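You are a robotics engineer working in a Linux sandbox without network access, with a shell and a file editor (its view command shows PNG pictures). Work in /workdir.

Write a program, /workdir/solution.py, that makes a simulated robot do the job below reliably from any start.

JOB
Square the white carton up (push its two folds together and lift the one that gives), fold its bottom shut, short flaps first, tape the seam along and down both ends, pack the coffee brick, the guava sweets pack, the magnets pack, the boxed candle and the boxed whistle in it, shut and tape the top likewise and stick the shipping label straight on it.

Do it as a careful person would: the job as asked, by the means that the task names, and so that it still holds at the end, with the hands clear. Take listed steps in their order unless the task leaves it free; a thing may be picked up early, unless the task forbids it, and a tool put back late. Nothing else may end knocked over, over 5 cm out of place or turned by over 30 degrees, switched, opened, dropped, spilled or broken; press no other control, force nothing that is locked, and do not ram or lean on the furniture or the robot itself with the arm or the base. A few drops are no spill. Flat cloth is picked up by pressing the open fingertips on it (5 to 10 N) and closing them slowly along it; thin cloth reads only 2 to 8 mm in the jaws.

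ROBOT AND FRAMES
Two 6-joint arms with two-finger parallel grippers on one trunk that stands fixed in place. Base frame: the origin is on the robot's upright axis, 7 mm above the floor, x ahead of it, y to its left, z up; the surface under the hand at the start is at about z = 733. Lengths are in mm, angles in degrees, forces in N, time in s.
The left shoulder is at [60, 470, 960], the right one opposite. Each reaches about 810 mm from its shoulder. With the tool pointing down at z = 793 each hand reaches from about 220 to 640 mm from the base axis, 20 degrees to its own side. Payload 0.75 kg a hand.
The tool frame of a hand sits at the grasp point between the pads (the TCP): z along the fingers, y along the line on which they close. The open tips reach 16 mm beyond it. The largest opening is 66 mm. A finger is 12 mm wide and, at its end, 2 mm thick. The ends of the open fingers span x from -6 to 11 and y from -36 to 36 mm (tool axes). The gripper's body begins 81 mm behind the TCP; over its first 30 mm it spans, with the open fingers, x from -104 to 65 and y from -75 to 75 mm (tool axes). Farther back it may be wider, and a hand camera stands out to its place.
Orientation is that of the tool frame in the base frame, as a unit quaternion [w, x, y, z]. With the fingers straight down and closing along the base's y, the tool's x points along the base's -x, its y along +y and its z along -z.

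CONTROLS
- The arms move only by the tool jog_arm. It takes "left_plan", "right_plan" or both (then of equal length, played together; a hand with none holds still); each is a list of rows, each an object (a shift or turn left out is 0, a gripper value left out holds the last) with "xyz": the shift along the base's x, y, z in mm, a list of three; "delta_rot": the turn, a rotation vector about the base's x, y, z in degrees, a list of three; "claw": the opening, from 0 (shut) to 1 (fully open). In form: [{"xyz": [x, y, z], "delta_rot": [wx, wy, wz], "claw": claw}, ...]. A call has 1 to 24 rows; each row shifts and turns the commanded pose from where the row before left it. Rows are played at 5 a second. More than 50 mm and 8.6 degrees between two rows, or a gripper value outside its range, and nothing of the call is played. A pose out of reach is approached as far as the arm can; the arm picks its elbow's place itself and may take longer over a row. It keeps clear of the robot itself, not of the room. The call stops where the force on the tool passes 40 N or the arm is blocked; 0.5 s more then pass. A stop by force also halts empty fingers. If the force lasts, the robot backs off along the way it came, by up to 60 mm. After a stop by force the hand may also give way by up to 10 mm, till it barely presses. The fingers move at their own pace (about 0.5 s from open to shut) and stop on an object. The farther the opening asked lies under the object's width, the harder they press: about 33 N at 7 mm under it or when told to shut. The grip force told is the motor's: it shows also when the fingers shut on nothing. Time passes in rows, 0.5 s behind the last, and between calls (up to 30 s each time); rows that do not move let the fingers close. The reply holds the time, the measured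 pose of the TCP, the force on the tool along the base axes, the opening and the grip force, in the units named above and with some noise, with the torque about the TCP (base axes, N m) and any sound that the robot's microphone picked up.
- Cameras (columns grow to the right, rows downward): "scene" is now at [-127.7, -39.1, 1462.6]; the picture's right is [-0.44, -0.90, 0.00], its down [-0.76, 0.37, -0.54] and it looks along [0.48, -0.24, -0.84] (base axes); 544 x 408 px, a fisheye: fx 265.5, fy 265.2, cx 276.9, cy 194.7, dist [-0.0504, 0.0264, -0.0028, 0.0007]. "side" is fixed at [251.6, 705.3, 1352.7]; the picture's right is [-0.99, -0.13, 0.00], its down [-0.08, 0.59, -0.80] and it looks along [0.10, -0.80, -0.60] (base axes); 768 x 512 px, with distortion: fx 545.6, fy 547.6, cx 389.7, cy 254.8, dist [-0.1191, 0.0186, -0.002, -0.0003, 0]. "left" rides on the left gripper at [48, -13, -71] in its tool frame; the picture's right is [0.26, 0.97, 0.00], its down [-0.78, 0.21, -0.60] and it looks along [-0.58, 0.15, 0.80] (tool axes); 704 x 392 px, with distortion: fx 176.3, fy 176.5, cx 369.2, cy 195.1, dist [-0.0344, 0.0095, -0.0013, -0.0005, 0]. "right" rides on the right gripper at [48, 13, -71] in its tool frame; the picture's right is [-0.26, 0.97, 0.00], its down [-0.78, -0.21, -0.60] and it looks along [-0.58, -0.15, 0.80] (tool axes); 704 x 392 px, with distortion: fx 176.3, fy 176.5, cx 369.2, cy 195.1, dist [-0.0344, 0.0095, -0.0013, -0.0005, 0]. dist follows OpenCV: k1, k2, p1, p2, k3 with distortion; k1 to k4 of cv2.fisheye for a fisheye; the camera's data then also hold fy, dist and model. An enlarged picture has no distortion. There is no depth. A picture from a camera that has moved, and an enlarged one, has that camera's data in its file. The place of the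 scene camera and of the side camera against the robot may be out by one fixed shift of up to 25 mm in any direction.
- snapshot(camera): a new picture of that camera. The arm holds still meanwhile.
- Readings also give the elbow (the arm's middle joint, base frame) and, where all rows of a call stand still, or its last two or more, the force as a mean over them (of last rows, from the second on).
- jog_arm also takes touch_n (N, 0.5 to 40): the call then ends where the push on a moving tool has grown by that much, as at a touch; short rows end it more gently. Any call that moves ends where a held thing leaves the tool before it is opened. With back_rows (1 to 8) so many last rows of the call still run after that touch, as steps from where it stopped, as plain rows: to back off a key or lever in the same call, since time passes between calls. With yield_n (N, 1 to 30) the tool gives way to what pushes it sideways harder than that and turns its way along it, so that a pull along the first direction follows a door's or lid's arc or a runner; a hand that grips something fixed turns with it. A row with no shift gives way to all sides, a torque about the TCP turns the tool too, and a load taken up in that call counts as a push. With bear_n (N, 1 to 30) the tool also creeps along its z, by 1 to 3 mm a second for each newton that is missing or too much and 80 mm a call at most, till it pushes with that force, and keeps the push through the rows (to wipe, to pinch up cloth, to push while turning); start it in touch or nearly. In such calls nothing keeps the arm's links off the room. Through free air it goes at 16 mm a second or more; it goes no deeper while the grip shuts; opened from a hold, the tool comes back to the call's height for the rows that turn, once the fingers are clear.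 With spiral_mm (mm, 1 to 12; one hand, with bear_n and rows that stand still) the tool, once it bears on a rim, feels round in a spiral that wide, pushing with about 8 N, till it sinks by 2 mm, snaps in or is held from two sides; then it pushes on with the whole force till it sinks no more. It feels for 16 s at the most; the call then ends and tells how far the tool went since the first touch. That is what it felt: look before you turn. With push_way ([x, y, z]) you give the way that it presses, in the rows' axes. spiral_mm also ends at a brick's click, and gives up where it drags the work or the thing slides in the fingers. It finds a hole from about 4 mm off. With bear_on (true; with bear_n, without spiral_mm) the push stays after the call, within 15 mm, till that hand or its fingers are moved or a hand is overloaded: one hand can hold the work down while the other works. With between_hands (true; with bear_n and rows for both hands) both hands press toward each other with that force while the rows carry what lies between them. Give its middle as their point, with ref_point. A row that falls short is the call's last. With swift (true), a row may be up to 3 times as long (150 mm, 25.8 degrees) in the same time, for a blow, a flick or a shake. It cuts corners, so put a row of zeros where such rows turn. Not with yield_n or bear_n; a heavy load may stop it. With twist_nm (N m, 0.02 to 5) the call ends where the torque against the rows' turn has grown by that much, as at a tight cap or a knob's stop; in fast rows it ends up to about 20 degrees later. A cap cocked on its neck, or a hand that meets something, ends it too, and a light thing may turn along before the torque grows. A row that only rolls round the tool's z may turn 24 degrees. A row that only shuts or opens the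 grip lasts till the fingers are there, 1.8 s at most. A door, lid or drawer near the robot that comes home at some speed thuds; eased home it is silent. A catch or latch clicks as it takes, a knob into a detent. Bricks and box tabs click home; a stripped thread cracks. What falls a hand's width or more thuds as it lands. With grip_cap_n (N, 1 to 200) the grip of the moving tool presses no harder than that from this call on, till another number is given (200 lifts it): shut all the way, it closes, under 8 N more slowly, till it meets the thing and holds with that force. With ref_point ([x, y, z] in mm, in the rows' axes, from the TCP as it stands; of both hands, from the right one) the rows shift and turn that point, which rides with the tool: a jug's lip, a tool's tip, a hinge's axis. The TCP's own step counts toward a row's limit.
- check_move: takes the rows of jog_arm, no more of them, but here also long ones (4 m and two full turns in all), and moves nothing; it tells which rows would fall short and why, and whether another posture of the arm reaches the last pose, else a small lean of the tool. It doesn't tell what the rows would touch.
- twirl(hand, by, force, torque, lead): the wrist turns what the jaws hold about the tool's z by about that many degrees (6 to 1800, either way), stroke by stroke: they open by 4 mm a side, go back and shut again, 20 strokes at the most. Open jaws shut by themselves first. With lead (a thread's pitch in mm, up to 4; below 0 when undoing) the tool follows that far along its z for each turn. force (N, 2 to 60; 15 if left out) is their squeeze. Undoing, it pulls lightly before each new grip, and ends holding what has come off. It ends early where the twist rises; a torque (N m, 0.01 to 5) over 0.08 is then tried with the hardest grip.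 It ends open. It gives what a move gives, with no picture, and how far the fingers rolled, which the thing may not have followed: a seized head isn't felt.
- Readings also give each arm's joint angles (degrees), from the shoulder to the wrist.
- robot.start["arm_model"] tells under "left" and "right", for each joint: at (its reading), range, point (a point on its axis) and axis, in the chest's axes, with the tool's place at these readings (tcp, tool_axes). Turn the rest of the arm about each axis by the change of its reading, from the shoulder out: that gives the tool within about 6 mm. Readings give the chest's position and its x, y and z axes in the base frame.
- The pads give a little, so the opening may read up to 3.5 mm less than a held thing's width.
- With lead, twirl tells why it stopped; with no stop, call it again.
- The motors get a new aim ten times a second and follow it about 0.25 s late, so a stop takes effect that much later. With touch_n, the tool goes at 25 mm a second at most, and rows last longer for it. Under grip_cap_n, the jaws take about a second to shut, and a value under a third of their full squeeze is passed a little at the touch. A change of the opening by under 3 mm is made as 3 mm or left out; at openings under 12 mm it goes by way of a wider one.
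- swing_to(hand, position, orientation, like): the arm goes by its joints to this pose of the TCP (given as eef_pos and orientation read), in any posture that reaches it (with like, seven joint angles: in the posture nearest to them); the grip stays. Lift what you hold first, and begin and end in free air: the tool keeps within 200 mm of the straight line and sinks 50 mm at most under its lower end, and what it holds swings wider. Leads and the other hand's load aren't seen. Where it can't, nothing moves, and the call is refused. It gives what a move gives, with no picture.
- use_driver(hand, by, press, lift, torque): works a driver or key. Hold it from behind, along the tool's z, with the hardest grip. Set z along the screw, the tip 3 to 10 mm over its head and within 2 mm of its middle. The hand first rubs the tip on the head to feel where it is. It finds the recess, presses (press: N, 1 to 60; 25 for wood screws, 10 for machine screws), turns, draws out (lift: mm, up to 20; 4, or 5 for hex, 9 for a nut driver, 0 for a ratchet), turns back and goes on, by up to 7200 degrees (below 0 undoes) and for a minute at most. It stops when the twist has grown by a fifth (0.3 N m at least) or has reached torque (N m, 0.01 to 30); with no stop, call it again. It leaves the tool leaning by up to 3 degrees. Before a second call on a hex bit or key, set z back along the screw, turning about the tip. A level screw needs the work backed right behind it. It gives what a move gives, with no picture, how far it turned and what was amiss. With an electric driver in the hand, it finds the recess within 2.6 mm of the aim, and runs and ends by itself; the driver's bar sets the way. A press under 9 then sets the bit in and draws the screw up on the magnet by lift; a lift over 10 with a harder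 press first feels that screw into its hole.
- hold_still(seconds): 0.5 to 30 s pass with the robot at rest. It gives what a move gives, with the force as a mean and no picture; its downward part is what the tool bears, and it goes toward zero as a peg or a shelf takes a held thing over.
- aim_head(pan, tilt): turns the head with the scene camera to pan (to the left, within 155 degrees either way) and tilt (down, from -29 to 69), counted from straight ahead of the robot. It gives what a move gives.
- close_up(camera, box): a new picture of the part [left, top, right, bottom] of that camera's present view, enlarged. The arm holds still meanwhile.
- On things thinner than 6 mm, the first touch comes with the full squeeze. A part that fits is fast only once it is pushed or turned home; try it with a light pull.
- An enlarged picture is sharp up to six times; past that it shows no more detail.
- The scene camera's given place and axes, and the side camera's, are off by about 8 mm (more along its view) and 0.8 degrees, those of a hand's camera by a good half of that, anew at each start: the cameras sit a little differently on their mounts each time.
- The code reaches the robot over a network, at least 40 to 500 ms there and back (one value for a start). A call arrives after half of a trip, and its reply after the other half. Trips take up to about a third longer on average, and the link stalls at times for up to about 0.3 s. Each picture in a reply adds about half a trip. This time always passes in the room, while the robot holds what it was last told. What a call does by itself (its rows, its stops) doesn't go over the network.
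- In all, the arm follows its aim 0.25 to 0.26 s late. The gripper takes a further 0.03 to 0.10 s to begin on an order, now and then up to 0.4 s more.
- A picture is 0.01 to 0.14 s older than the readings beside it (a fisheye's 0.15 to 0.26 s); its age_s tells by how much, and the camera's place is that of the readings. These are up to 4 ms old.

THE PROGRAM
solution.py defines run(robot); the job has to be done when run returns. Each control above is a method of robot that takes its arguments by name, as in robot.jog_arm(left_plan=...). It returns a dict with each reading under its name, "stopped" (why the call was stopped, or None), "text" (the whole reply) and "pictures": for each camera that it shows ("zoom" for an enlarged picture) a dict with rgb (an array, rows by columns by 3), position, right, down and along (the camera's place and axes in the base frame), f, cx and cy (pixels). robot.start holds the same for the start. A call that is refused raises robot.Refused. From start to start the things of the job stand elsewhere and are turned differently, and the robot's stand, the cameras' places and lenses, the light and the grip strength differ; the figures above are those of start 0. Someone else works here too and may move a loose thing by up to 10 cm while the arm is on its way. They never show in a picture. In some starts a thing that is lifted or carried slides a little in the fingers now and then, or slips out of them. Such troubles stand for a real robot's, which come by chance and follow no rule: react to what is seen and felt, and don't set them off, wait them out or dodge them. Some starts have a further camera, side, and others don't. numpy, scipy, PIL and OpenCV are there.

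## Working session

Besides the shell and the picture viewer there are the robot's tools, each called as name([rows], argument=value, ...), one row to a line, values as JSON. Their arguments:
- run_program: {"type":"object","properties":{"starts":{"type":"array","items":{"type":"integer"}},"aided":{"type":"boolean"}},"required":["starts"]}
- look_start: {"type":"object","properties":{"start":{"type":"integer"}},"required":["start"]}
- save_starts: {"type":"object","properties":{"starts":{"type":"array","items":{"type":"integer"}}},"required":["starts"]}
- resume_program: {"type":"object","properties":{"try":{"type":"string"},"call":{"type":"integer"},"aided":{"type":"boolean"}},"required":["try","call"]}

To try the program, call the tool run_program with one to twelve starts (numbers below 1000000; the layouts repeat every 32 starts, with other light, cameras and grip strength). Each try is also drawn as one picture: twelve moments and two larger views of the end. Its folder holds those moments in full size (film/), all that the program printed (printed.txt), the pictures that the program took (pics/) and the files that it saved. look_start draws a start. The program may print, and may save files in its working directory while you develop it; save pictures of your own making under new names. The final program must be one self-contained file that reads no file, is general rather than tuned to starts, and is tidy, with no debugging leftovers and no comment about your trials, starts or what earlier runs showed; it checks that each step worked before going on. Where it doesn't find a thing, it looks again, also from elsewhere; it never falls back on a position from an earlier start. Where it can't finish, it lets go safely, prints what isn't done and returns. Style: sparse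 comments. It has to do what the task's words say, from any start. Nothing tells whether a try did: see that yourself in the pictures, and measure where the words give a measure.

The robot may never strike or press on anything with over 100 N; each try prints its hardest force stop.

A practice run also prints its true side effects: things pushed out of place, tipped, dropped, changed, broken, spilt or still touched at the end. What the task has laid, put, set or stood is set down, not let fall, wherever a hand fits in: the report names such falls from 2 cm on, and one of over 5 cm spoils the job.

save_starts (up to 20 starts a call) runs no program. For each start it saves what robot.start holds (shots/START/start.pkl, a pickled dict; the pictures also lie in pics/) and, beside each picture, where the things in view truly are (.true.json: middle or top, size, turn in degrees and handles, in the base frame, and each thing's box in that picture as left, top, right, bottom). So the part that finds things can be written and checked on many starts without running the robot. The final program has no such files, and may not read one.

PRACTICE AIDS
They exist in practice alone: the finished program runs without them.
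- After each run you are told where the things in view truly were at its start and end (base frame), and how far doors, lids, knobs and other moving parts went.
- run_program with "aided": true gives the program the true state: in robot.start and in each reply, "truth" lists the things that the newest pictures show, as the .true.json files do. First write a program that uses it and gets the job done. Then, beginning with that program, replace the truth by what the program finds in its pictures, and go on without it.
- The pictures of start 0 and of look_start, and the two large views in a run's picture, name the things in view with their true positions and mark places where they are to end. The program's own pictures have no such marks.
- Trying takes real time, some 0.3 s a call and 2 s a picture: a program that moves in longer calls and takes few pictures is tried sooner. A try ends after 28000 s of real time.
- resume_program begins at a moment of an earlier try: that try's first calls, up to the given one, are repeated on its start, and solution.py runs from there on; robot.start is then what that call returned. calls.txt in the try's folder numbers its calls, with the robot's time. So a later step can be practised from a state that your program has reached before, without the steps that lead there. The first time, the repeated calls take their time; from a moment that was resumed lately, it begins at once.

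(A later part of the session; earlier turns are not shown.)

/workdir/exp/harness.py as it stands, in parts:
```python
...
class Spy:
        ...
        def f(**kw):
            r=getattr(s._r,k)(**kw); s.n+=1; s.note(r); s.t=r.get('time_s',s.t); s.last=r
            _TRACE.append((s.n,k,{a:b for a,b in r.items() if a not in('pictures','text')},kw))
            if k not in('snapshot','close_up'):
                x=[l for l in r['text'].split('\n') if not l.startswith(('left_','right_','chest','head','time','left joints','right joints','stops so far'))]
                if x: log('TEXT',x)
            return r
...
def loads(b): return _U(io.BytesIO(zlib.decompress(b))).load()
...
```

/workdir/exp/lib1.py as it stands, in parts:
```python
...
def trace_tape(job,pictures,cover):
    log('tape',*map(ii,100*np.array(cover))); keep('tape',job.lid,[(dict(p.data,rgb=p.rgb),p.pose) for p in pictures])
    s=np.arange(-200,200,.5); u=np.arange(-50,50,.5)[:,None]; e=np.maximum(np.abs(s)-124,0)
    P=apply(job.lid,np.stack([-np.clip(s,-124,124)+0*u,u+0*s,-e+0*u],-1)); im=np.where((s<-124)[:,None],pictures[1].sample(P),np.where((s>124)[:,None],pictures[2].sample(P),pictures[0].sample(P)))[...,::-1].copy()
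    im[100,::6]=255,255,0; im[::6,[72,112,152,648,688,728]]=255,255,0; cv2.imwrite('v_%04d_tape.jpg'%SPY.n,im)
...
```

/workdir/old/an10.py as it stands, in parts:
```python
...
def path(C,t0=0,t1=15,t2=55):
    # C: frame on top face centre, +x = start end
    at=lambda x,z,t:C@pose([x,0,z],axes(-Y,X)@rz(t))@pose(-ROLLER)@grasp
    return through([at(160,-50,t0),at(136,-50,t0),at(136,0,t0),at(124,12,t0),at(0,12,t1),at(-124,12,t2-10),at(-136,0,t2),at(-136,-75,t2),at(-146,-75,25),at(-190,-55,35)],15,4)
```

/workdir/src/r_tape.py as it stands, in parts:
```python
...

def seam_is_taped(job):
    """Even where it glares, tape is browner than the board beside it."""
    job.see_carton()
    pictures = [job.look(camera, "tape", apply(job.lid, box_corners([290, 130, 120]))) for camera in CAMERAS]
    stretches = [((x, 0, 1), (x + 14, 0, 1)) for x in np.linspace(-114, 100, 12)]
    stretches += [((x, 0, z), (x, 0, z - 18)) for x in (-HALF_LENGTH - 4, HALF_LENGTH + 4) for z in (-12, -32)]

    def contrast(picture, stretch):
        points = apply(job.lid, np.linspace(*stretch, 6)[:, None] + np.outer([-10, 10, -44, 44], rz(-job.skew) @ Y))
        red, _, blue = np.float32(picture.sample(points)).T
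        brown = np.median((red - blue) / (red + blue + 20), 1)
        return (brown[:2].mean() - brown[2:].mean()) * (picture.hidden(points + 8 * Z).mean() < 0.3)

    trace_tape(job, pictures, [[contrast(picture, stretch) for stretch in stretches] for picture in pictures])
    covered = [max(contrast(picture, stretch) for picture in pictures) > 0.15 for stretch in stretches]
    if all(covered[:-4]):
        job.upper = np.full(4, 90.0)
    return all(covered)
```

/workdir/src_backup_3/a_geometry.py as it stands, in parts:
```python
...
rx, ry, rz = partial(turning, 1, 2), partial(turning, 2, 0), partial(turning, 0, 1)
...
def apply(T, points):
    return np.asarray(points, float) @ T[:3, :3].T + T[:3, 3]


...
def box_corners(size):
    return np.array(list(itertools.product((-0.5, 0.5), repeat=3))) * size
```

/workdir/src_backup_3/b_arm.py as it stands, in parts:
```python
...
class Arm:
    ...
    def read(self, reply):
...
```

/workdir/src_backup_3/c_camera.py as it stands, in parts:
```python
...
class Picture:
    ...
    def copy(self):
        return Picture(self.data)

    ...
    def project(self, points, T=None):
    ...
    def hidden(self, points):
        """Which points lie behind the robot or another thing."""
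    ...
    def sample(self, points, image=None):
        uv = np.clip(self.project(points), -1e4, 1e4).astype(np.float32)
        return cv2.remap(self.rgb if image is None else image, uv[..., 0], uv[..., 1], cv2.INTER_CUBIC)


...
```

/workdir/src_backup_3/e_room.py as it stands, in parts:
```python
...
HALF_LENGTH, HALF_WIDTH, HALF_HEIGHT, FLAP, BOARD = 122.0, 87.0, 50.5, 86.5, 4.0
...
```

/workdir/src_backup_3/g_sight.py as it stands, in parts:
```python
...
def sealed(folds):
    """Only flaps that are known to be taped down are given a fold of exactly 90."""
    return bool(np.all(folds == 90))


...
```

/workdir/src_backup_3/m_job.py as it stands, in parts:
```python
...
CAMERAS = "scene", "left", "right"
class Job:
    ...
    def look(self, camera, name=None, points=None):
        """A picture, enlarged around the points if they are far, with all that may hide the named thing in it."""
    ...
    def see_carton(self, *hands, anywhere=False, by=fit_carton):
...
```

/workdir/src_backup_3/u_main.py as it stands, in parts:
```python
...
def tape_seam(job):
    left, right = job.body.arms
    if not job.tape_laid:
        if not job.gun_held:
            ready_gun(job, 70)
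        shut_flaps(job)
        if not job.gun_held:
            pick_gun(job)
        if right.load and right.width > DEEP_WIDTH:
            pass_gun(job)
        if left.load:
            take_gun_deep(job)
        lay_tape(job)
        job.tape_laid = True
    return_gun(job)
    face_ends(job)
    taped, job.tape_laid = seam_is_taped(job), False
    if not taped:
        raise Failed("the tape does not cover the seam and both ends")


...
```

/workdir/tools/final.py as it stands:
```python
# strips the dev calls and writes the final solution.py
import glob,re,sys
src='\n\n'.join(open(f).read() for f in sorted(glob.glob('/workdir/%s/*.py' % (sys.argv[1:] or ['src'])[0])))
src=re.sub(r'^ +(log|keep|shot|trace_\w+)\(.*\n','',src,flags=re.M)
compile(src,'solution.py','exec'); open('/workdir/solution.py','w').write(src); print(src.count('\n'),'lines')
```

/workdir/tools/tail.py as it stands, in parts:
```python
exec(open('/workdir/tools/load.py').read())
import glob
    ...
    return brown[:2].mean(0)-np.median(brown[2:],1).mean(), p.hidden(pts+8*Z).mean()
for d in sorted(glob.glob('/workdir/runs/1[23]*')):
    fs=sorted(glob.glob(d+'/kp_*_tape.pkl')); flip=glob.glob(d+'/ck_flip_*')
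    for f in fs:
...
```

View /workdir/view/m.png

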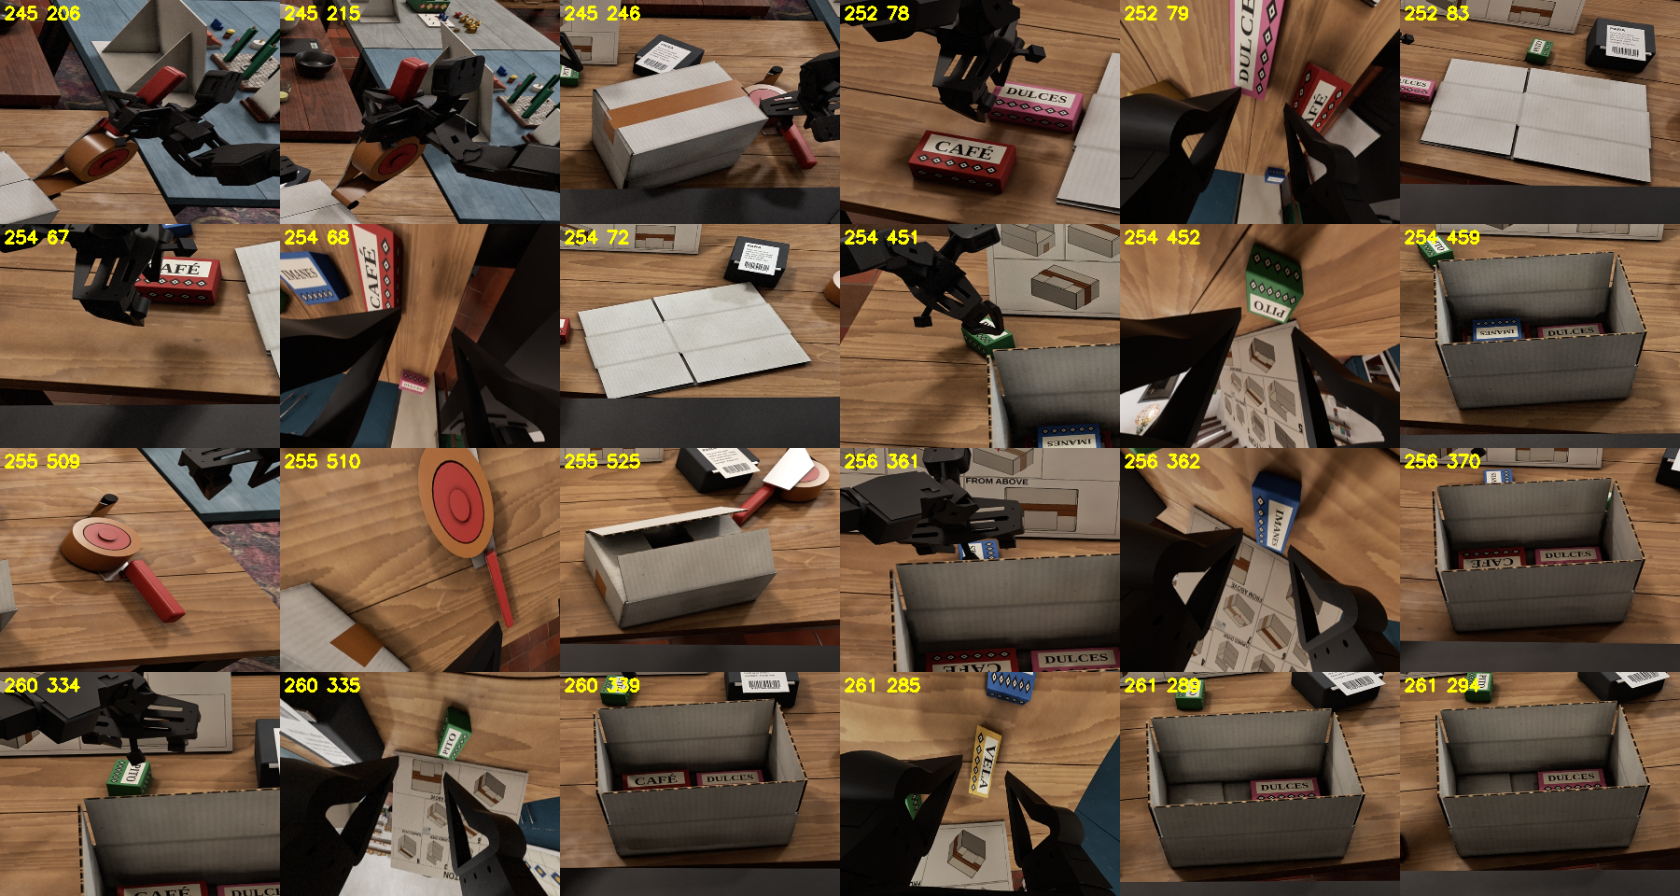

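```bash
cd /workdir && cp -r src src_backup_4 && grep -n "tape_laid" src/*.py | cut -c1-200 && python3 - <<'E'
import sys; sys.path.insert(0,'tools'); from sub import *
cut('src/r_tape.py','def seam_is_taped(job):',None,'''def seam_is_taped(job):
    """Even where it glares, tape is browner than the board beside it."""
    job.see_carton()
    pictures = [job.look(camera, "tape", apply(job.lid, box_corners([290, 130, 120]))) for camera in CAMERAS]
    ends = HALF_LENGTH + 4, -HALF_LENGTH - 4
    stretches = [((x, 0, 1), (x + 14, 0, 1)) for x in np.linspace(-114, 100, 12)]
    stretches += [((x, 0, z), (x, 0, z - 18)) for x in ends for z in (-12, -32)]

    def contrast(picture, stretch):
        points = apply(job.lid, np.linspace(*stretch, 6)[:, None] + np.outer([-10, 10, -44, 44], rz(-job.skew) @ Y))
        red, _, blue = np.float32(picture.sample(points)).T
        brown = np.median((red - blue) / (red + blue + 20), 1)
        return brown[:2].mean() - brown[2:].mean() if picture.hidden(points + 8 * Z).mean() < 0.3 else np.nan

    def tails_meet(picture, x):
        return not any(contrast(picture, ((x, 0, z), (x, 0, z - 1))) < 0.15 for z in range(-56, -24))

    trace_tape(job, pictures, [[contrast(picture, stretch) for stretch in stretches] for picture in pictures])
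    covered = [any(contrast(picture, stretch) > 0.15 for picture in pictures) for stretch in stretches]
    if all(covered[:-4]):
        job.upper = np.full(4, 90.0)
    if sealed(job.lower) and job.strips < 5:  # a tail that is only a little short is not worth many strips
        covered += map(tails_meet, pictures[1:], ends)
    return all(covered)
''')
sub('src/u_main.py','        job.tape_laid = True\n','        job.tape_laid, job.strips = True, job.strips + 1\n')
E
sed -n 8,34p src/m_job.py | cut -c1-200; grep -n "def turn_over" -A28 src/o_carry.py | cut -c1-170; grep -n "def see_carton" -A32 src/m_job.py | cut -c1-190
```

```text
src/m_job.py:13:        self.tape_laid = self.label_laid = False
src/u_main.py:37:    if not job.tape_laid:
src/u_main.py:48:        job.tape_laid = True
src/u_main.py:51:    taped, job.tape_laid = seam_is_taped(job), False
        self.body, self.table = body, table
        self.top = self.carton = self.gun = self.gun_home = self.label = self.label_grip = self.carried = None
        self.skew, self.upper, self.lower = FLAT, np.zeros(4), np.zeros(4)
        self.things, self.packed, self.places = {}, {}, {}
        self.platform, self.leaflet, self.overview, self.missed = PLATFORM, [], [], []
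        self.tape_laid = self.label_laid = False
        self.leeway = np.inf

    @property
    def lid(self):
        """The frame of the shut upper face: x to the left end, y toward the robot."""
        return self.carton @ pose([0, 0, HALF_HEIGHT + BOARD / 2])

    @property
    def gun_held(self):
        return any(arm.load for arm in self.body.arms)

    @property
    def packer(self):
        """The left hand does most of the packing, unless the table ends short of its side."""
        return self.body.arms[int(self.inland(vec(420, 230, 0)) < 0)]

    def furniture(self):
        return [(pose([600, 0, self.table - 50]), vec(1200, 2000, 100)), self.platform, *ARM_BASES]

    def fixtures(self, *without):
        boxes = list(self.leaflet)
76:def turn_over(job):
77-    x, y, head = job.places["packing"]
78-    if not lying(job.carton) and not job.lower.any():
79-        bring(job, slide_carton, job.places["work"] + TAPING_SHIFT, 55)
80-        carry(job, [x, y, job.table + LYING, head, -90], (-40, 5), 50)
81-    if lying(job.carton):
82-        bring(job, slide_carton, job.places["packing"], 70)
83-        carry(job, [x + 10, y, job.table + (STANDING if job.lower.any() else UPRIGHT), head, -180], (-40, -26), 50)
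84-    if not job.lower.any():
85-        raise Failed("the carton does not stand on its bottom")
86-
87-
88-def rim_pinch(side, lean, turn, height=0):
89-    """The fingers on either face of an upright long flap, from above and clear of the short one."""
90-    along = min(100, HALF_LENGTH - 30 * sin(lean) / cos(lean))
91-    return fingertip([side * along, side * HALF_WIDTH, STANDING - 24 + height], ry(side * lean) @ rz(turn) @ DOWN)
92-
93-
94-def drag_open_carton(job, place):
95-    body, C = job.body, job.carton
96-    holds, entries = {}, []
97-    for arm in body.arms:
98-        def way(*hold):
99-            pinch = rim_pinch(arm.side, *hold)
100-            return from_above(C @ pinch, 50) + from_above(moved_to(C, place) @ pinch, 55)[::-1]
101-        hold, q = easiest(arm, way, [(15, 30, 45, 58), (0, 180)], job.room("carton"), 50)
102-        holds[arm] = partial(rim_pinch, arm.side, *hold)
103-        entries.append((arm, q, 50))
104-    job.fly(*entries)
125:    def see_carton(self, *hands, anywhere=False, by=fit_carton):
126-        def refine(pictures, C):
127-            return by(pictures, C, *shape)
128-
129-        def guesses(pictures):
130-            if self.carton is None:
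131-                outline = {"white": rectangle((414, 270))}
132-                return [T @ pose(R=rx(-90)) for T in self.likely("carton", 7, outline, range(45, 136, 5), pictures)]
133-            C, *shape[:], _, _ = search_carton(pictures, self.carton, self.skew, self.upper, self.lower)
134-            return [C]
135-
136-        if self.carton is not None:
137-            self.carton, self.skew, self.upper, self.lower = seated(self.table, self.carton, self.skew, self.upper, self.lower)
138-        shape = [self.skew, self.upper, self.lower]
139-        boxes = carton_boxes(np.eye(4), self.upper, self.lower, self.skew)
140-        if anywhere or by is not fit_carton:
141-            boxes += carton_boxes(np.eye(4), skew=50 * anywhere)
142-        span = np.vstack([apply(T, box_corners(size + 50)) for T, size in boxes])
143-        self.carton, self.skew, self.upper, self.lower = self.seek("carton", span, refine, self.carton, anywhere and guesses, hands)
144-        return self.carton
145-
146-    def see_gun(self, *hands, anywhere=False):
147-        def guesses(pictures):
148-            parts = {"red": rectangle((136, 40), (-88, -17)), "not wood": circle(36, 8, 64)}
149-            return [shifted(T, -32 * Z) for T in self.likely("tape gun", 32, parts, range(0, 360, 10), pictures)]
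150-
151-        def refine(pictures, T):
152-            if self.lies_flat(T):
153-                return fit_pose(pictures, levelled(T, self.table), GUN_SOLIDS, on_table(12, 6))
154-            return fit_pose(pictures, T, GUN_SOLIDS, [6] * 6)
155-
156-        self.gun, = self.seek("tape gun", GUN_SPAN, refine, self.gun, anywhere and guesses, hands, GUN_SOLIDS)
157-        return self.gun
```

```bash
cd /workdir && python3 - <<'E'
import sys; sys.path.insert(0,'tools'); from sub import *
sub('src/m_job.py','        self.leeway = np.inf\n','        self.leeway, self.strips = np.inf, 0\n')
E
cat > tools/tail2.py <<'E'
exec(open('/workdir/tools/load.py').read())
trace_tape=lambda *a:None
tally={}
for d in sorted(glob.glob('/workdir/runs/1[23]*')):
    for ck in sorted(glob.glob(d+'/ck_tape[12]_*')):
        n=int(ck.split('_')[-1][:-4]); fs=[f for f in sorted(glob.glob(d+'/kp_*_tape.pkl')) if int(f.split('_')[-2])<=n]
        if not fs: continue
        (b,job),_=loads(open(ck,'rb').read()); (lid,ps),_=loads(open(fs[-1],'rb').read()); res=[]
        job.strips=2; job.see_carton=lambda *a,**k:None
        for bare in None,'left','right':
            def pic(camera,points=None):
                data,T=ps[CAMERAS.index(camera)]; p=Picture(dict(data,rgb=data['rgb'].copy())); p.pose=T
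                if camera==bare:
                    x=126 if bare=='left' else -126
                    col=np.median(p.sample(apply(lid,np.array([[(x,y,-40.) for y in(-44,-40,40,44)]])))[0],0)
                    mask=np.zeros(p.rgb.shape[:2],np.uint8); cv2.fillConvexPoly(mask,np.int32(16*p.project(apply(lid,np.array([(x,-30,-38.5),(x,30,-38.5),(x,30,-41.5),(x,-30,-41.5)])))),255,cv2.LINE_AA,4)
                    m=cv2.GaussianBlur(mask/255.,(0,0),1)[...,None]; p.rgb=np.uint8(p.rgb*(1-m)+col*m)
                return p
            b.snapshot=b.close_up=pic
            res.append(seam_is_taped(job))
        key=(ck.split('_')[-2],sealed(job.lower),*res); tally.setdefault(key,[]).append(d[-3:])
for k,v in tally.items(): print(k,len(v),v[:6])
E
python3 tools/tail2.py
```

```text
Traceback (most recent call last):
  File "/workdir/tools/tail2.py", line 8, in <module>
    (b,job),_=loads(open(ck,'rb').read()); (lid,ps),_=loads(open(fs[-1],'rb').read()); res=[]
    ^^^^^^^
ValueError: too many values to unpack (expected 2)
```

```bash
cd /workdir && sed -i 's/(b,job),_=loads/(b,job,*_r),_=loads/' tools/tail2.py && python3 tools/tail2.py
```

```text
('tape1', False, True, True, True) 51 ['145', '151', '152', '153', '154', '155']
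('tape2', True, True, False, False) 49 ['145', '151', '152', '153', '154', '155']
```

```bash
cd /workdir && python3 tools/final.py && diff final_v4.py solution.py; python3 -c "import ast;ast.parse(open('solution.py').read())" && cp solution.py final_v5.py; df -h /workdir | tail -1
```

```text
2843 lines
1311c1311
<         self.leeway = np.inf
---
>         self.leeway, self.strips = np.inf, 0
2305a2306
>     ends = HALF_LENGTH + 4, -HALF_LENGTH - 4
2307c2308
<     stretches += [((x, 0, z), (x, 0, z - 18)) for x in (-HALF_LENGTH - 4, HALF_LENGTH + 4) for z in (-12, -32)]
---
>     stretches += [((x, 0, z), (x, 0, z - 18)) for x in ends for z in (-12, -32)]
2313c2314
<         return (brown[:2].mean() - brown[2:].mean()) * (picture.hidden(points + 8 * Z).mean() < 0.3)
---
>         return brown[:2].mean() - brown[2:].mean() if picture.hidden(points + 8 * Z).mean() < 0.3 else np.nan
2315c2316,2319
<     covered = [max(contrast(picture, stretch) for picture in pictures) > 0.15 for stretch in stretches]
---
>     def tails_meet(picture, x):
>         return not any(contrast(picture, ((x, 0, z), (x, 0, z - 1))) < 0.15 for z in range(-56, -24))
> 
>     covered = [any(contrast(picture, stretch) > 0.15 for picture in pictures) for stretch in stretches]
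2317a2322,2323
>     if sealed(job.lower) and job.strips < 5:  # a tail that is only a little short is not worth many strips
>         covered += map(tails_meet, pictures[1:], ends)
2739c2745
<         job.tape_laid = True
---
>         job.tape_laid, job.strips = True, job.strips + 1
/dev/vda        252G   29G   53G  36% /
```

run_program(starts=[252,263,264,265,266,267,268,269,270,271,272,273])

```text
start 252: the program ran to its end; ended at 1598 s after 862 calls; force stops 0; side effects: none; picture: runs/142_start252/film.png
truly, at the start (base frame, mm): white carton middle [420.0, -140.0, 749.0], turned -104.0 degrees; coffee brick middle [367.0, 105.0, 765.0], turned -104.0 degrees; white carton inside top [377.0, -129.0, 836.0], turned -104.0 degrees; guava sweets pack middle [454.0, 84.0, 762.0], turned -104.0 degrees; magnets pack middle [539.0, 53.0, 759.0], turned -102.0 degrees; boxed candle middle [653.0, 119.0, 766.0], turned 39.0 degrees; boxed whistle middle [597.0, -247.0, 764.0], turned -21.0 degrees; shipping label middle [576.0, -409.0, 822.0], turned -104.0 degrees; white carton back wall middle [380.0, -305.0, 759.0], turned to 178.0 degrees (shut 90.0, open 0.0); white carton back bottom flap middle [289.0, -282.0, 759.0], turned to 0.0 degrees (shut 90.0, open 0.0); white carton back top flap middle [471.0, -327.0, 759.0], turned to 0.0 degrees (shut 90.0, open 0.0); white carton left wall middle [429.0, -105.0, 756.0], turned to 2.0 degrees (shut 90.0, open 0.0); white carton front bottom flap middle [329.0, -117.0, 749.0], turned to 0.0 degrees (shut 90.0, open 0.0); white carton front top flap middle [512.0, -162.0, 749.0], turned to 0.0 degrees (shut 90.0, open 0.0); white carton left bottom flap middle [341.0, -84.0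, 756.0], turned to 0.0 degrees (shut 90.0, open 0.0); white carton left top flap middle [516.0, -127.0, 756.0], turned to 0.0 degrees (shut 90.0, open 0.0)
truly, at the end (base frame, mm): white carton middle [494.0, -48.0, 800.0], turned -72.0 degrees; coffee brick middle [431.0, -14.0, 772.0], turned -73.0 degrees; white carton inside top [412.0, -75.0, 755.0], turned -72.0 degrees; guava sweets pack middle [461.0, -122.0, 769.0], turned -73.0 degrees; magnets pack middle [427.0, -13.0, 802.0], turned 113.0 degrees; boxed candle middle [358.0, -38.0, 773.0], turned -72.0 degrees; boxed whistle middle [391.0, -128.0, 771.0], turned 107.0 degrees; shipping label middle [376.0, -91.0, 852.0], turned 18.0 degrees; red tape gun middle [353.0, -566.0, 776.0], turned -2.0 degrees; white carton right top flap middle [435.0, -153.0, 846.0], turned to 89.9 degrees (shut 90.0, open 0.0); label feeder middle [601.0, -415.0, 785.0], turned -104.0 degrees; white carton right wall middle [450.0, -194.0, 800.0], turned to 88.0 degrees (shut 90.0, open 0.0)
truly, parts that move: white carton back wall turns from 90 (shut) to 0 (open) degrees: 178 at the start, 82.1 to 178 on the way, 92 at the end; white carton back bottom flap turns from 90 (shut) to 0 (open) degrees: 0 at the start, -1.3 to 90.3 on the way, 90 at the end; white carton back top flap turns from 90 (shut) to 0 (open) degrees: 0 at the start, -0.8 to 90.3 on the way, 90.2 at the end; white carton left wall turns from 90 (shut) to 0 (open) degrees: 2 at the start, 2 to 97.9 on the way, 88 at the end; white carton front bottom flap turns from 90 (shut) to 0 (open) degrees: 0 at the start, -2.1 to 90.3 on the way, 90 at the end; white carton front top flap turns from 90 (shut) to 0 (open) degrees: 0 at the start, -3.4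 to 90.3 on the way, 90.2 at the end; white carton left bottom flap turns from 90 (shut) to 0 (open) degrees: 0 at the start, 0 to 94.1 on the way, 89.7 at the end; white carton left top flap turns from 90 (shut) to 0 (open) degrees: 0 at the start, 0 to 93.3 on the way, 89.9 at the end

start 263: the program ran to its end; ended at 1363 s after 679 calls; force stops 0; side effects: none; picture: runs/142_start263/film.png
truly, at the start (base frame, mm): white carton middle [378.0, -9.0, 738.0], turned -107.0 degrees; coffee brick middle [476.0, 196.0, 754.0], turned 130.0 degrees; white carton inside top [336.0, 4.0, 825.0], turned -107.0 degrees; guava sweets pack middle [369.0, 274.0, 751.0], turned 95.0 degrees; magnets pack middle [520.0, 314.0, 748.0], turned -114.0 degrees; boxed candle middle [644.0, 247.0, 755.0], turned 12.0 degrees; boxed whistle middle [601.0, 32.0, 753.0], turned 16.0 degrees; shipping label middle [532.0, -239.0, 811.0], turned -97.0 degrees; white carton back bottom flap middle [238.0, -143.0, 748.0], turned to 0.0 degrees (shut 90.0, open 0.0); white carton front bottom flap middle [289.0, 19.0, 738.0], turned to 0.0 degrees (shut 90.0, open 0.0); white carton left bottom flap middle [303.0, 51.0, 745.0], turned to 0.0 degrees (shut 90.0, open 0.0); white carton back wall middle [328.0, -172.0, 748.0], turned to 178.0 degrees (shut 90.0, open 0.0); white carton left wall middle [389.0, 24.0, 745.0], turned to 2.0 degrees (shut 90.0, open 0.0); white carton back top flap middle [417.0, -200.0, 748.0], turned to 0.0 degrees (shut 90.0, open 0.0); white carton left top flap middle [475.0, -3.0, 745.0], turned to 0.0 degrees (shut 90.0, open 0.0); white carton front top flap middle [468.0, -37.0, 738.0], turned to 0.0 degrees (shut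 90.0, open 0.0)
truly, at the end (base frame, mm): white carton middle [438.0, 45.0, 789.0], turned -67.0 degrees; coffee brick middle [370.0, 77.0, 761.0], turned -67.0 degrees; guava sweets pack middle [410.0, -25.0, 758.0], turned -67.0 degrees; magnets pack middle [369.0, 73.0, 791.0], turned -68.0 degrees; boxed candle middle [303.0, 49.0, 762.0], turned 113.0 degrees; boxed whistle middle [342.0, -41.0, 760.0], turned 117.0 degrees; shipping label middle [321.0, -5.0, 841.0], turned 24.0 degrees; red tape gun middle [345.0, -457.0, 765.0], turned -10.0 degrees
truly, parts that move: white carton back bottom flap turns from 90 (shut) to 0 (open) degrees: 0 at the start, -1.1 to 90.3 on the way, 90 at the end; white carton front bottom flap turns from 90 (shut) to 0 (open) degrees: 0 at the start, -2 to 90.3 on the way, 90 at the end; white carton left bottom flap turns from 90 (shut) to 0 (open) degrees: 0 at the start, 0 to 93.8 on the way, 89.7 at the end; white carton back wall turns from 90 (shut) to 0 (open) degrees: 178 at the start, 83.8 to 178 on the way, 91.7 at the end; white carton left wall turns from 90 (shut) to 0 (open) degrees: 2 at the start, 2 to 96.2 on the way, 88.3 at the end; white carton back top flap turns from 90 (shut) to 0 (open) degrees: 0 at the start, -0.4 to 90.3 on the way, 90.2 at the end; white carton left top flap turns from 90 (shut) to 0 (open) degrees: 0 at the start, -2.4 to 93.6 on the way, 89.9 at the end; white carton front top flap turns from 90 (shut) to 0 (open) degrees: 0 at the start, -2.3 to 90.3 on the way, 90.2 at the end

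start 264: the program ran to its end; ended at 1417 s after 758 calls; force stops 4, the hardest at 46 N; side effects: none; picture: runs/142_start264/film.png
truly, at the start (base frame, mm): coffee brick middle [373.0, 130.0, 755.0], turned 121.0 degrees; white carton inside top [342.0, -72.0, 825.0], turned -113.0 degrees; guava sweets pack middle [550.0, 207.0, 752.0], turned -16.0 degrees; magnets pack middle [652.0, -105.0, 749.0], turned 58.0 degrees; boxed candle middle [672.0, 167.0, 756.0], turned 29.0 degrees; boxed whistle middle [554.0, 35.0, 754.0], turned 74.0 degrees; shipping label middle [616.0, -365.0, 812.0], turned -108.0 degrees; white carton back wall middle [318.0, -246.0, 748.0], turned to 178.0 degrees (shut 90.0, open 0.0); white carton back top flap middle [405.0, -282.0, 748.0], turned to 0.0 degrees (shut 90.0, open 0.0); white carton right wall middle [304.0, -278.0, 742.0], turned to 2.0 degrees (shut 90.0, open 0.0); white carton right top flap middle [388.0, -313.0, 742.0], turned to -0.0 degrees (shut 90.0, open 0.0); white carton back bottom flap middle [231.0, -210.0, 748.0], turned to 0.0 degrees (shut 90.0, open 0.0); white carton front top flap middle [470.0, -125.0, 739.0], turned to 0.0 degrees (shut 90.0, open 0.0); white carton left wall middle [397.0, -56.0, 746.0], turned to 2.0 degrees (shut 90.0, open 0.0); white carton left top flap middle [480.0, -91.0, 746.0], turned to 0.0 degrees (shut 90.0, open 0.0); white carton front bottom flap middle [297.0, -53.0, 739.0], turned to 0.0 degrees (shut 90.0, open 0.0)
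truly, at the end (base frame, mm): white carton middle [485.0, -50.0, 789.0], turned -73.0 degrees; coffee brick middle [428.0, -12.0, 762.0], turned -70.0 degrees; white carton inside top [402.0, -75.0, 745.0], turned -73.0 degrees; guava sweets pack middle [450.0, -119.0, 759.0], turned -72.0 degrees; magnets pack middle [418.0, -16.0, 792.0], turned 106.0 degrees; boxed candle middle [354.0, -35.0, 763.0], turned 107.0 degrees; boxed whistle middle [380.0, -129.0, 761.0], turned 110.0 degrees; shipping label middle [369.0, -90.0, 842.0], turned 17.0 degrees; red tape gun middle [373.0, -512.0, 766.0], turned -9.0 degrees; white carton right top flap middle [424.0, -154.0, 836.0], turned to 90.0 degrees (shut 90.0, open 0.0)
truly, parts that move: white carton back wall turns from 90 (shut) to 0 (open) degrees: 178 at the start, 83 to 178 on the way, 92.3 at the end; white carton back top flap turns from 90 (shut) to 0 (open) degrees: 0 at the start, -0.9 to 90.3 on the way, 90.2 at the end; white carton right wall turns from 90 (shut) to 0 (open) degrees: 2 at the start, 2 to 97 on the way, 87.7 at the end; white carton right top flap turns from 90 (shut) to 0 (open) degrees: -0 at the start, -6.4 to 123.3 on the way, 90 at the end; white carton back bottom flap turns from 90 (shut) to 0 (open) degrees: 0 at the start, -1 to 90.3 on the way, 90 at the end; white carton front top flap turns from 90 (shut) to 0 (open) degrees: 0 at the start, -1.5 to 90.3 on the way, 90.2 at the end; white carton left wall turns from 90 (shut) to 0 (open) degrees: 2 at the start, 2 to 97 on the way, 87.7 at the end; white carton left top flap turns from 90 (shut) to 0 (open) degrees: 0 at the start, 0 to 95.2 on the way, 89.9 at the end

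start 265: the program ran to its end; ended at 1337 s after 706 calls; force stops 0; side effects: none; picture: runs/142_start265/film.png
truly, at the start (base frame, mm): white carton middle [329.0, -108.0, 741.0], turned -70.0 degrees; coffee brick middle [248.0, 98.0, 757.0], turned -83.0 degrees; white carton inside top [287.0, -124.0, 827.0], turned -70.0 degrees; guava sweets pack middle [362.0, 123.0, 754.0], turned 88.0 degrees; magnets pack middle [347.0, 266.0, 751.0], turned -8.0 degrees; boxed candle middle [502.0, 135.0, 758.0], turned -149.0 degrees; boxed whistle middle [558.0, -18.0, 756.0], turned -110.0 degrees; shipping label middle [681.0, -309.0, 814.0], turned -70.0 degrees; white carton back wall middle [388.0, -268.0, 750.0], turned to 178.0 degrees (shut 90.0, open 0.0); white carton back bottom flap middle [300.0, -300.0, 750.0], turned to 0.0 degrees (shut 90.0, open 0.0); white carton right wall middle [400.0, -301.0, 744.0], turned to 2.0 degrees (shut 90.0, open 0.0); white carton back top flap middle [476.0, -235.0, 750.0], turned to 0.0 degrees (shut 90.0, open 0.0); white carton right bottom flap middle [316.0, -332.0, 744.0], turned to -0.0 degrees (shut 90.0, open 0.0); white carton right top flap middle [485.0, -269.0, 744.0], turned to -0.0 degrees (shut 90.0, open 0.0); white carton left wall middle [317.0, -75.0, 747.0], turned to 2.0 degrees (shut 90.0, open 0.0); white carton front bottom flap middle [241.0, -141.0, 741.0], turned to 0.0 degrees (shut 90.0, open 0.0)
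truly, at the end (base frame, mm): white carton middle [454.0, -52.0, 791.0], turned -72.0 degrees; coffee brick middle [386.0, -19.0, 764.0], turned -71.0 degrees; white carton inside top [371.0, -80.0, 747.0], turned -72.0 degrees; guava sweets pack middle [425.0, -124.0, 761.0], turned 109.0 degrees; magnets pack middle [387.0, -21.0, 794.0], turned -72.0 degrees; boxed candle middle [319.0, -44.0, 765.0], turned 106.0 degrees; boxed whistle middle [347.0, -135.0, 763.0], turned 115.0 degrees; shipping label middle [331.0, -97.0, 844.0], turned 18.0 degrees; white carton right top flap middle [395.0, -158.0, 838.0], turned to 89.9 degrees (shut 90.0, open 0.0); white carton right wall middle [410.0, -198.0, 791.0], turned to 87.7 degrees (shut 90.0, open 0.0)
truly, parts that move: white carton back wall turns from 90 (shut) to 0 (open) degrees: 178 at the start, 85.6 to 178 on the way, 92.3 at the end; white carton back bottom flap turns from 90 (shut) to 0 (open) degrees: 0 at the start, -1 to 90.3 on the way, 90 at the end; white carton right wall turns from 90 (shut) to 0 (open) degrees: 2 at the start, 2 to 94.4 on the way, 87.7 at the end; white carton back top flap turns from 90 (shut) to 0 (open) degrees: 0 at the start, -0.8 to 90.3 on the way, 90.2 at the end; white carton right bottom flap turns from 90 (shut) to 0 (open) degrees: -0 at the start, -0 to 125 on the way, 89.7 at the end; white carton right top flap turns from 90 (shut) to 0 (open) degrees: -0 at the start, -5.1 to 122.2 on the way, 89.9 at the end; white carton left wall turns from 90 (shut) to 0 (open) degrees: 2 at the start, 2 to 94.4 on the way, 87.7 at the end; white carton front bottom flap turns from 90 (shut) to 0 (open) degrees: 0 at the start, -2.7 to 90.3 on the way, 90 at the end

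start 266: the program ran to its end; ended at 1457 s after 748 calls; force stops 0; side effects: none; picture: runs/142_start266/film.png
truly, at the start (base frame, mm): white carton middle [303.0, 73.0, 744.0], turned -64.0 degrees; coffee brick middle [242.0, 323.0, 760.0], turned -76.0 degrees; white carton inside top [263.0, 54.0, 830.0], turned -64.0 degrees; guava sweets pack middle [359.0, 272.0, 757.0], turned -9.0 degrees; magnets pack middle [571.0, 12.0, 754.0], turned 57.0 degrees; boxed candle middle [523.0, 150.0, 761.0], turned -161.0 degrees; boxed whistle middle [524.0, 295.0, 759.0], turned 56.0 degrees; shipping label middle [598.0, -163.0, 817.0], turned -122.0 degrees; white carton back wall middle [377.0, -80.0, 754.0], turned to 178.0 degrees (shut 90.0, open 0.0); white carton back top flap middle [462.0, -39.0, 754.0], turned to 0.0 degrees (shut 90.0, open 0.0); white carton back bottom flap middle [293.0, -121.0, 754.0], turned to 0.0 degrees (shut 90.0, open 0.0); white carton left top flap middle [368.0, 144.0, 751.0], turned to 0.0 degrees (shut 90.0, open 0.0); white carton left wall middle [288.0, 105.0, 751.0], turned to 2.0 degrees (shut 90.0, open 0.0); white carton front top flap middle [387.0, 114.0, 744.0], turned to 0.0 degrees (shut 90.0, open 0.0); white carton front bottom flap middle [218.0, 32.0, 744.0], turned to 0.0 degrees (shut 90.0, open 0.0); white carton left bottom flap middle [207.0, 65.0, 751.0], turned to 0.0 degrees (shut 90.0, open 0.0)
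truly, at the end (base frame, mm): white carton middle [437.0, 121.0, 794.0], turned -78.0 degrees; coffee brick middle [375.0, 168.0, 767.0], turned 101.0 degrees; white carton inside top [352.0, 103.0, 750.0], turned -78.0 degrees; guava sweets pack middle [400.0, 56.0, 764.0], turned -79.0 degrees; magnets pack middle [371.0, 162.0, 797.0], turned 101.0 degrees; boxed candle middle [298.0, 152.0, 768.0], turned 95.0 degrees; boxed whistle middle [327.0, 58.0, 766.0], turned 103.0 degrees; shipping label middle [317.0, 97.0, 847.0], turned 12.0 degrees; white carton left top flap middle [336.0, 179.0, 841.0], turned to 90.0 degrees (shut 90.0, open 0.0); white carton left wall middle [326.0, 222.0, 794.0], turned to 89.3 degrees (shut 90.0, open 0.0); red tape gun middle [501.0, -334.0, 771.0], turned 4.0 degrees
truly, parts that move: white carton back wall turns from 90 (shut) to 0 (open) degrees: 178 at the start, 81.6 to 178 on the way, 90.7 at the end; white carton back top flap turns from 90 (shut) to 0 (open) degrees: 0 at the start, -0.7 to 90.3 on the way, 90.3 at the end; white carton back bottom flap turns from 90 (shut) to 0 (open) degrees: 0 at the start, -1.3 to 90.3 on the way, 90 at the end; white carton left top flap turns from 90 (shut) to 0 (open) degrees: 0 at the start, 0 to 91.3 on the way, 90 at the end; white carton left wall turns from 90 (shut) to 0 (open) degrees: 2 at the start, 2 to 98.4 on the way, 89.3 at the end; white carton front top flap turns from 90 (shut) to 0 (open) degrees: 0 at the start, -2.6 to 90.3 on the way, 90.2 at the end; white carton front bottom flap turns from 90 (shut) to 0 (open) degrees: 0 at the start, -1.2 to 90.3 on the way, 90 at the end; white carton left bottom flap turns from 90 (shut) to 0 (open) degrees: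 0 at the start, 0 to 96.2 on the way, 89.7 at the end

start 267: the program ran to its end; ended at 958 s after 924 calls; force stops 0; side effects: none; picture: runs/142_start267/film.png
truly, at the start (base frame, mm): white carton middle [361.0, -50.0, 735.0], turned -87.0 degrees; coffee brick middle [264.0, 232.0, 751.0], turned 108.0 degrees; white carton inside top [317.0, -52.0, 822.0], turned -87.0 degrees; guava sweets pack middle [381.0, 145.0, 748.0], turned -125.0 degrees; magnets pack middle [593.0, -33.0, 745.0], turned 29.0 degrees; boxed candle middle [530.0, 261.0, 752.0], turned -11.0 degrees; boxed whistle middle [581.0, -148.0, 750.0], turned -122.0 degrees; shipping label middle [586.0, -265.0, 809.0], turned -87.0 degrees; white carton back wall middle [369.0, -220.0, 745.0], turned to 178.0 degrees (shut 90.0, open 0.0); white carton back top flap middle [463.0, -215.0, 745.0], turned to 0.0 degrees (shut 90.0, open 0.0); white carton right wall middle [371.0, -255.0, 738.0], turned to 2.0 degrees (shut 90.0, open 0.0); white carton back bottom flap middle [275.0, -224.0, 745.0], turned to 0.0 degrees (shut 90.0, open 0.0); white carton right top flap middle [461.0, -251.0, 738.0], turned to -0.0 degrees (shut 90.0, open 0.0); white carton right bottom flap middle [281.0, -259.0, 738.0], turned to -0.0 degrees (shut 90.0, open 0.0); white carton front top flap middle [455.0, -46.0, 735.0], turned to 0.0 degrees (shut 90.0, open 0.0); white carton left wall middle [360.0, -15.0, 742.0], turned to 2.0 degrees (shut 90.0, open 0.0)
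truly, at the end (base frame, mm): white carton middle [298.0, -203.0, 870.0], turned -73.0 degrees; coffee brick middle [264.0, 232.0, 751.0], turned 108.0 degrees; white carton inside top [382.0, -178.0, 914.0], turned -73.0 degrees; guava sweets pack middle [514.0, 397.0, 748.0], turned 165.0 degrees; magnets pack middle [393.0, 368.0, 745.0], turned 165.0 degrees; boxed candle middle [530.0, 261.0, 752.0], turned -11.0 degrees; boxed whistle middle [319.0, 413.0, 750.0], turned -15.0 degrees; shipping label middle [586.0, -265.0, 809.0], turned -87.0 degrees; white carton right bottom flap middle [407.0, -256.0, 917.0], turned to 88.9 degrees (shut 90.0, open 0.0); white carton right wall middle [417.0, -298.0, 870.0], turned to 87.7 degrees (shut 90.0, open 0.0); white carton front bottom flap middle [331.0, -193.0, 947.0], turned to 52.4 degrees (shut 90.0, open 0.0); white carton back bottom flap middle [434.0, -169.0, 947.0], turned to 52.8 degrees (shut 90.0, open 0.0); white carton right top flap middle [417.0, -298.0, 780.0], turned to -0.2 degrees (shut 90.0, open 0.0); white carton left bottom flap middle [359.0, -106.0, 917.0], turned to 88.9 degrees (shut 90.0, open 0.0); white carton front top flap middle [298.0, -203.0, 776.0], turned to -0.1 degrees (shut 90.0, open 0.0); white carton back wall middle [467.0, -159.0, 870.0], turned to 92.3 degrees (shut 90.0, open 0.0)
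truly, parts that move: white carton back wall turns from 90 (shut) to 0 (open) degrees: 178 at the start, 85.4 to 178 on the way, 92.3 at the end; white carton back top flap turns from 90 (shut) to 0 (open) degrees: 0 at the start, 0 to 2.2 on the way, 1.6 at the end; white carton right wall turns from 90 (shut) to 0 (open) degrees: 2 at the start, 2 to 94.6 on the way, 87.7 at the end; white carton back bottom flap turns from 90 (shut) to 0 (open) degrees: 0 at the start, -1 to 90.3 on the way, 52.8 at the end; white carton right top flap turns from 90 (shut) to 0 (open) degrees: -0 at the start, -0.2 to -0 on the way, -0.2 at the end; white carton right bottom flap turns from 90 (shut) to 0 (open) degrees: -0 at the start, -0 to 124.4 on the way, 88.9 at the end; white carton front top flap turns from 90 (shut) to 0 (open) degrees: 0 at the start, -0.3 to 0.7 on the way, -0.1 at the end; white carton left wall turns from 90 (shut) to 0 (open) degrees: 2 at the start, 2 to 94.6 on the way, 87.7 at the end
Not done: tape its bottom, turn it over, pack it, fold its top shut, tape its top, stick the label on, put the tape gun back (no hand gets at the fallen tape gun).

start 268: the program ran to its end; ended at 1344 s after 689 calls; force stops 0; side effects: none; picture: runs/142_start268/film.png
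truly, at the start (base frame, mm): white carton middle [340.0, -211.0, 734.0], turned -110.0 degrees; coffee brick middle [266.0, 66.0, 750.0], turned -103.0 degrees; white carton inside top [298.0, -196.0, 821.0], turned -110.0 degrees; guava sweets pack middle [370.0, 64.0, 747.0], turned 152.0 degrees; magnets pack middle [504.0, 181.0, 744.0], turned -166.0 degrees; boxed candle middle [518.0, 39.0, 751.0], turned 136.0 degrees; boxed whistle middle [536.0, -272.0, 749.0], turned -9.0 degrees; shipping label middle [441.0, -425.0, 807.0], turned -114.0 degrees; label feeder middle [465.0, -435.0, 770.0], turned -114.0 degrees; white carton back top flap middle [371.0, -403.0, 744.0], turned to 0.0 degrees (shut 90.0, open 0.0); white carton front top flap middle [429.0, -243.0, 734.0], turned to 0.0 degrees (shut 90.0, open 0.0); white carton left bottom flap middle [268.0, -147.0, 741.0], turned to 0.0 degrees (shut 90.0, open 0.0); white carton back wall middle [282.0, -371.0, 744.0], turned to 178.0 degrees (shut 90.0, open 0.0); white carton left top flap middle [437.0, -209.0, 741.0], turned to 0.0 degrees (shut 90.0, open 0.0); white carton left wall middle [352.0, -178.0, 741.0], turned to 2.0 degrees (shut 90.0, open 0.0); white carton front bottom flap middle [252.0, -179.0, 734.0], turned to 0.0 degrees (shut 90.0, open 0.0)
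truly, at the end (base frame, mm): white carton middle [413.0, -93.0, 785.0], turned -72.0 degrees; coffee brick middle [344.0, -55.0, 757.0], turned 107.0 degrees; white carton inside top [330.0, -120.0, 740.0], turned -72.0 degrees; guava sweets pack middle [381.0, -161.0, 754.0], turned 105.0 degrees; magnets pack middle [345.0, -59.0, 787.0], turned -72.0 degrees; boxed candle middle [276.0, -77.0, 758.0], turned 106.0 degrees; boxed whistle middle [308.0, -167.0, 756.0], turned 110.0 degrees; shipping label middle [290.0, -136.0, 837.0], turned 17.0 degrees; red tape gun middle [308.0, -641.0, 761.0], turned 9.0 degrees; label feeder middle [465.0, -435.0, 770.0], turned -114.0 degrees; white carton right top flap middle [354.0, -195.0, 831.0], turned to 89.9 degrees (shut 90.0, open 0.0); white carton right wall middle [367.0, -236.0, 785.0], turned to 89.8 degrees (shut 90.0, open 0.0); white carton back top flap middle [289.0, -133.0, 835.0], turned to 90.2 degrees (shut 90.0, open 0.0)
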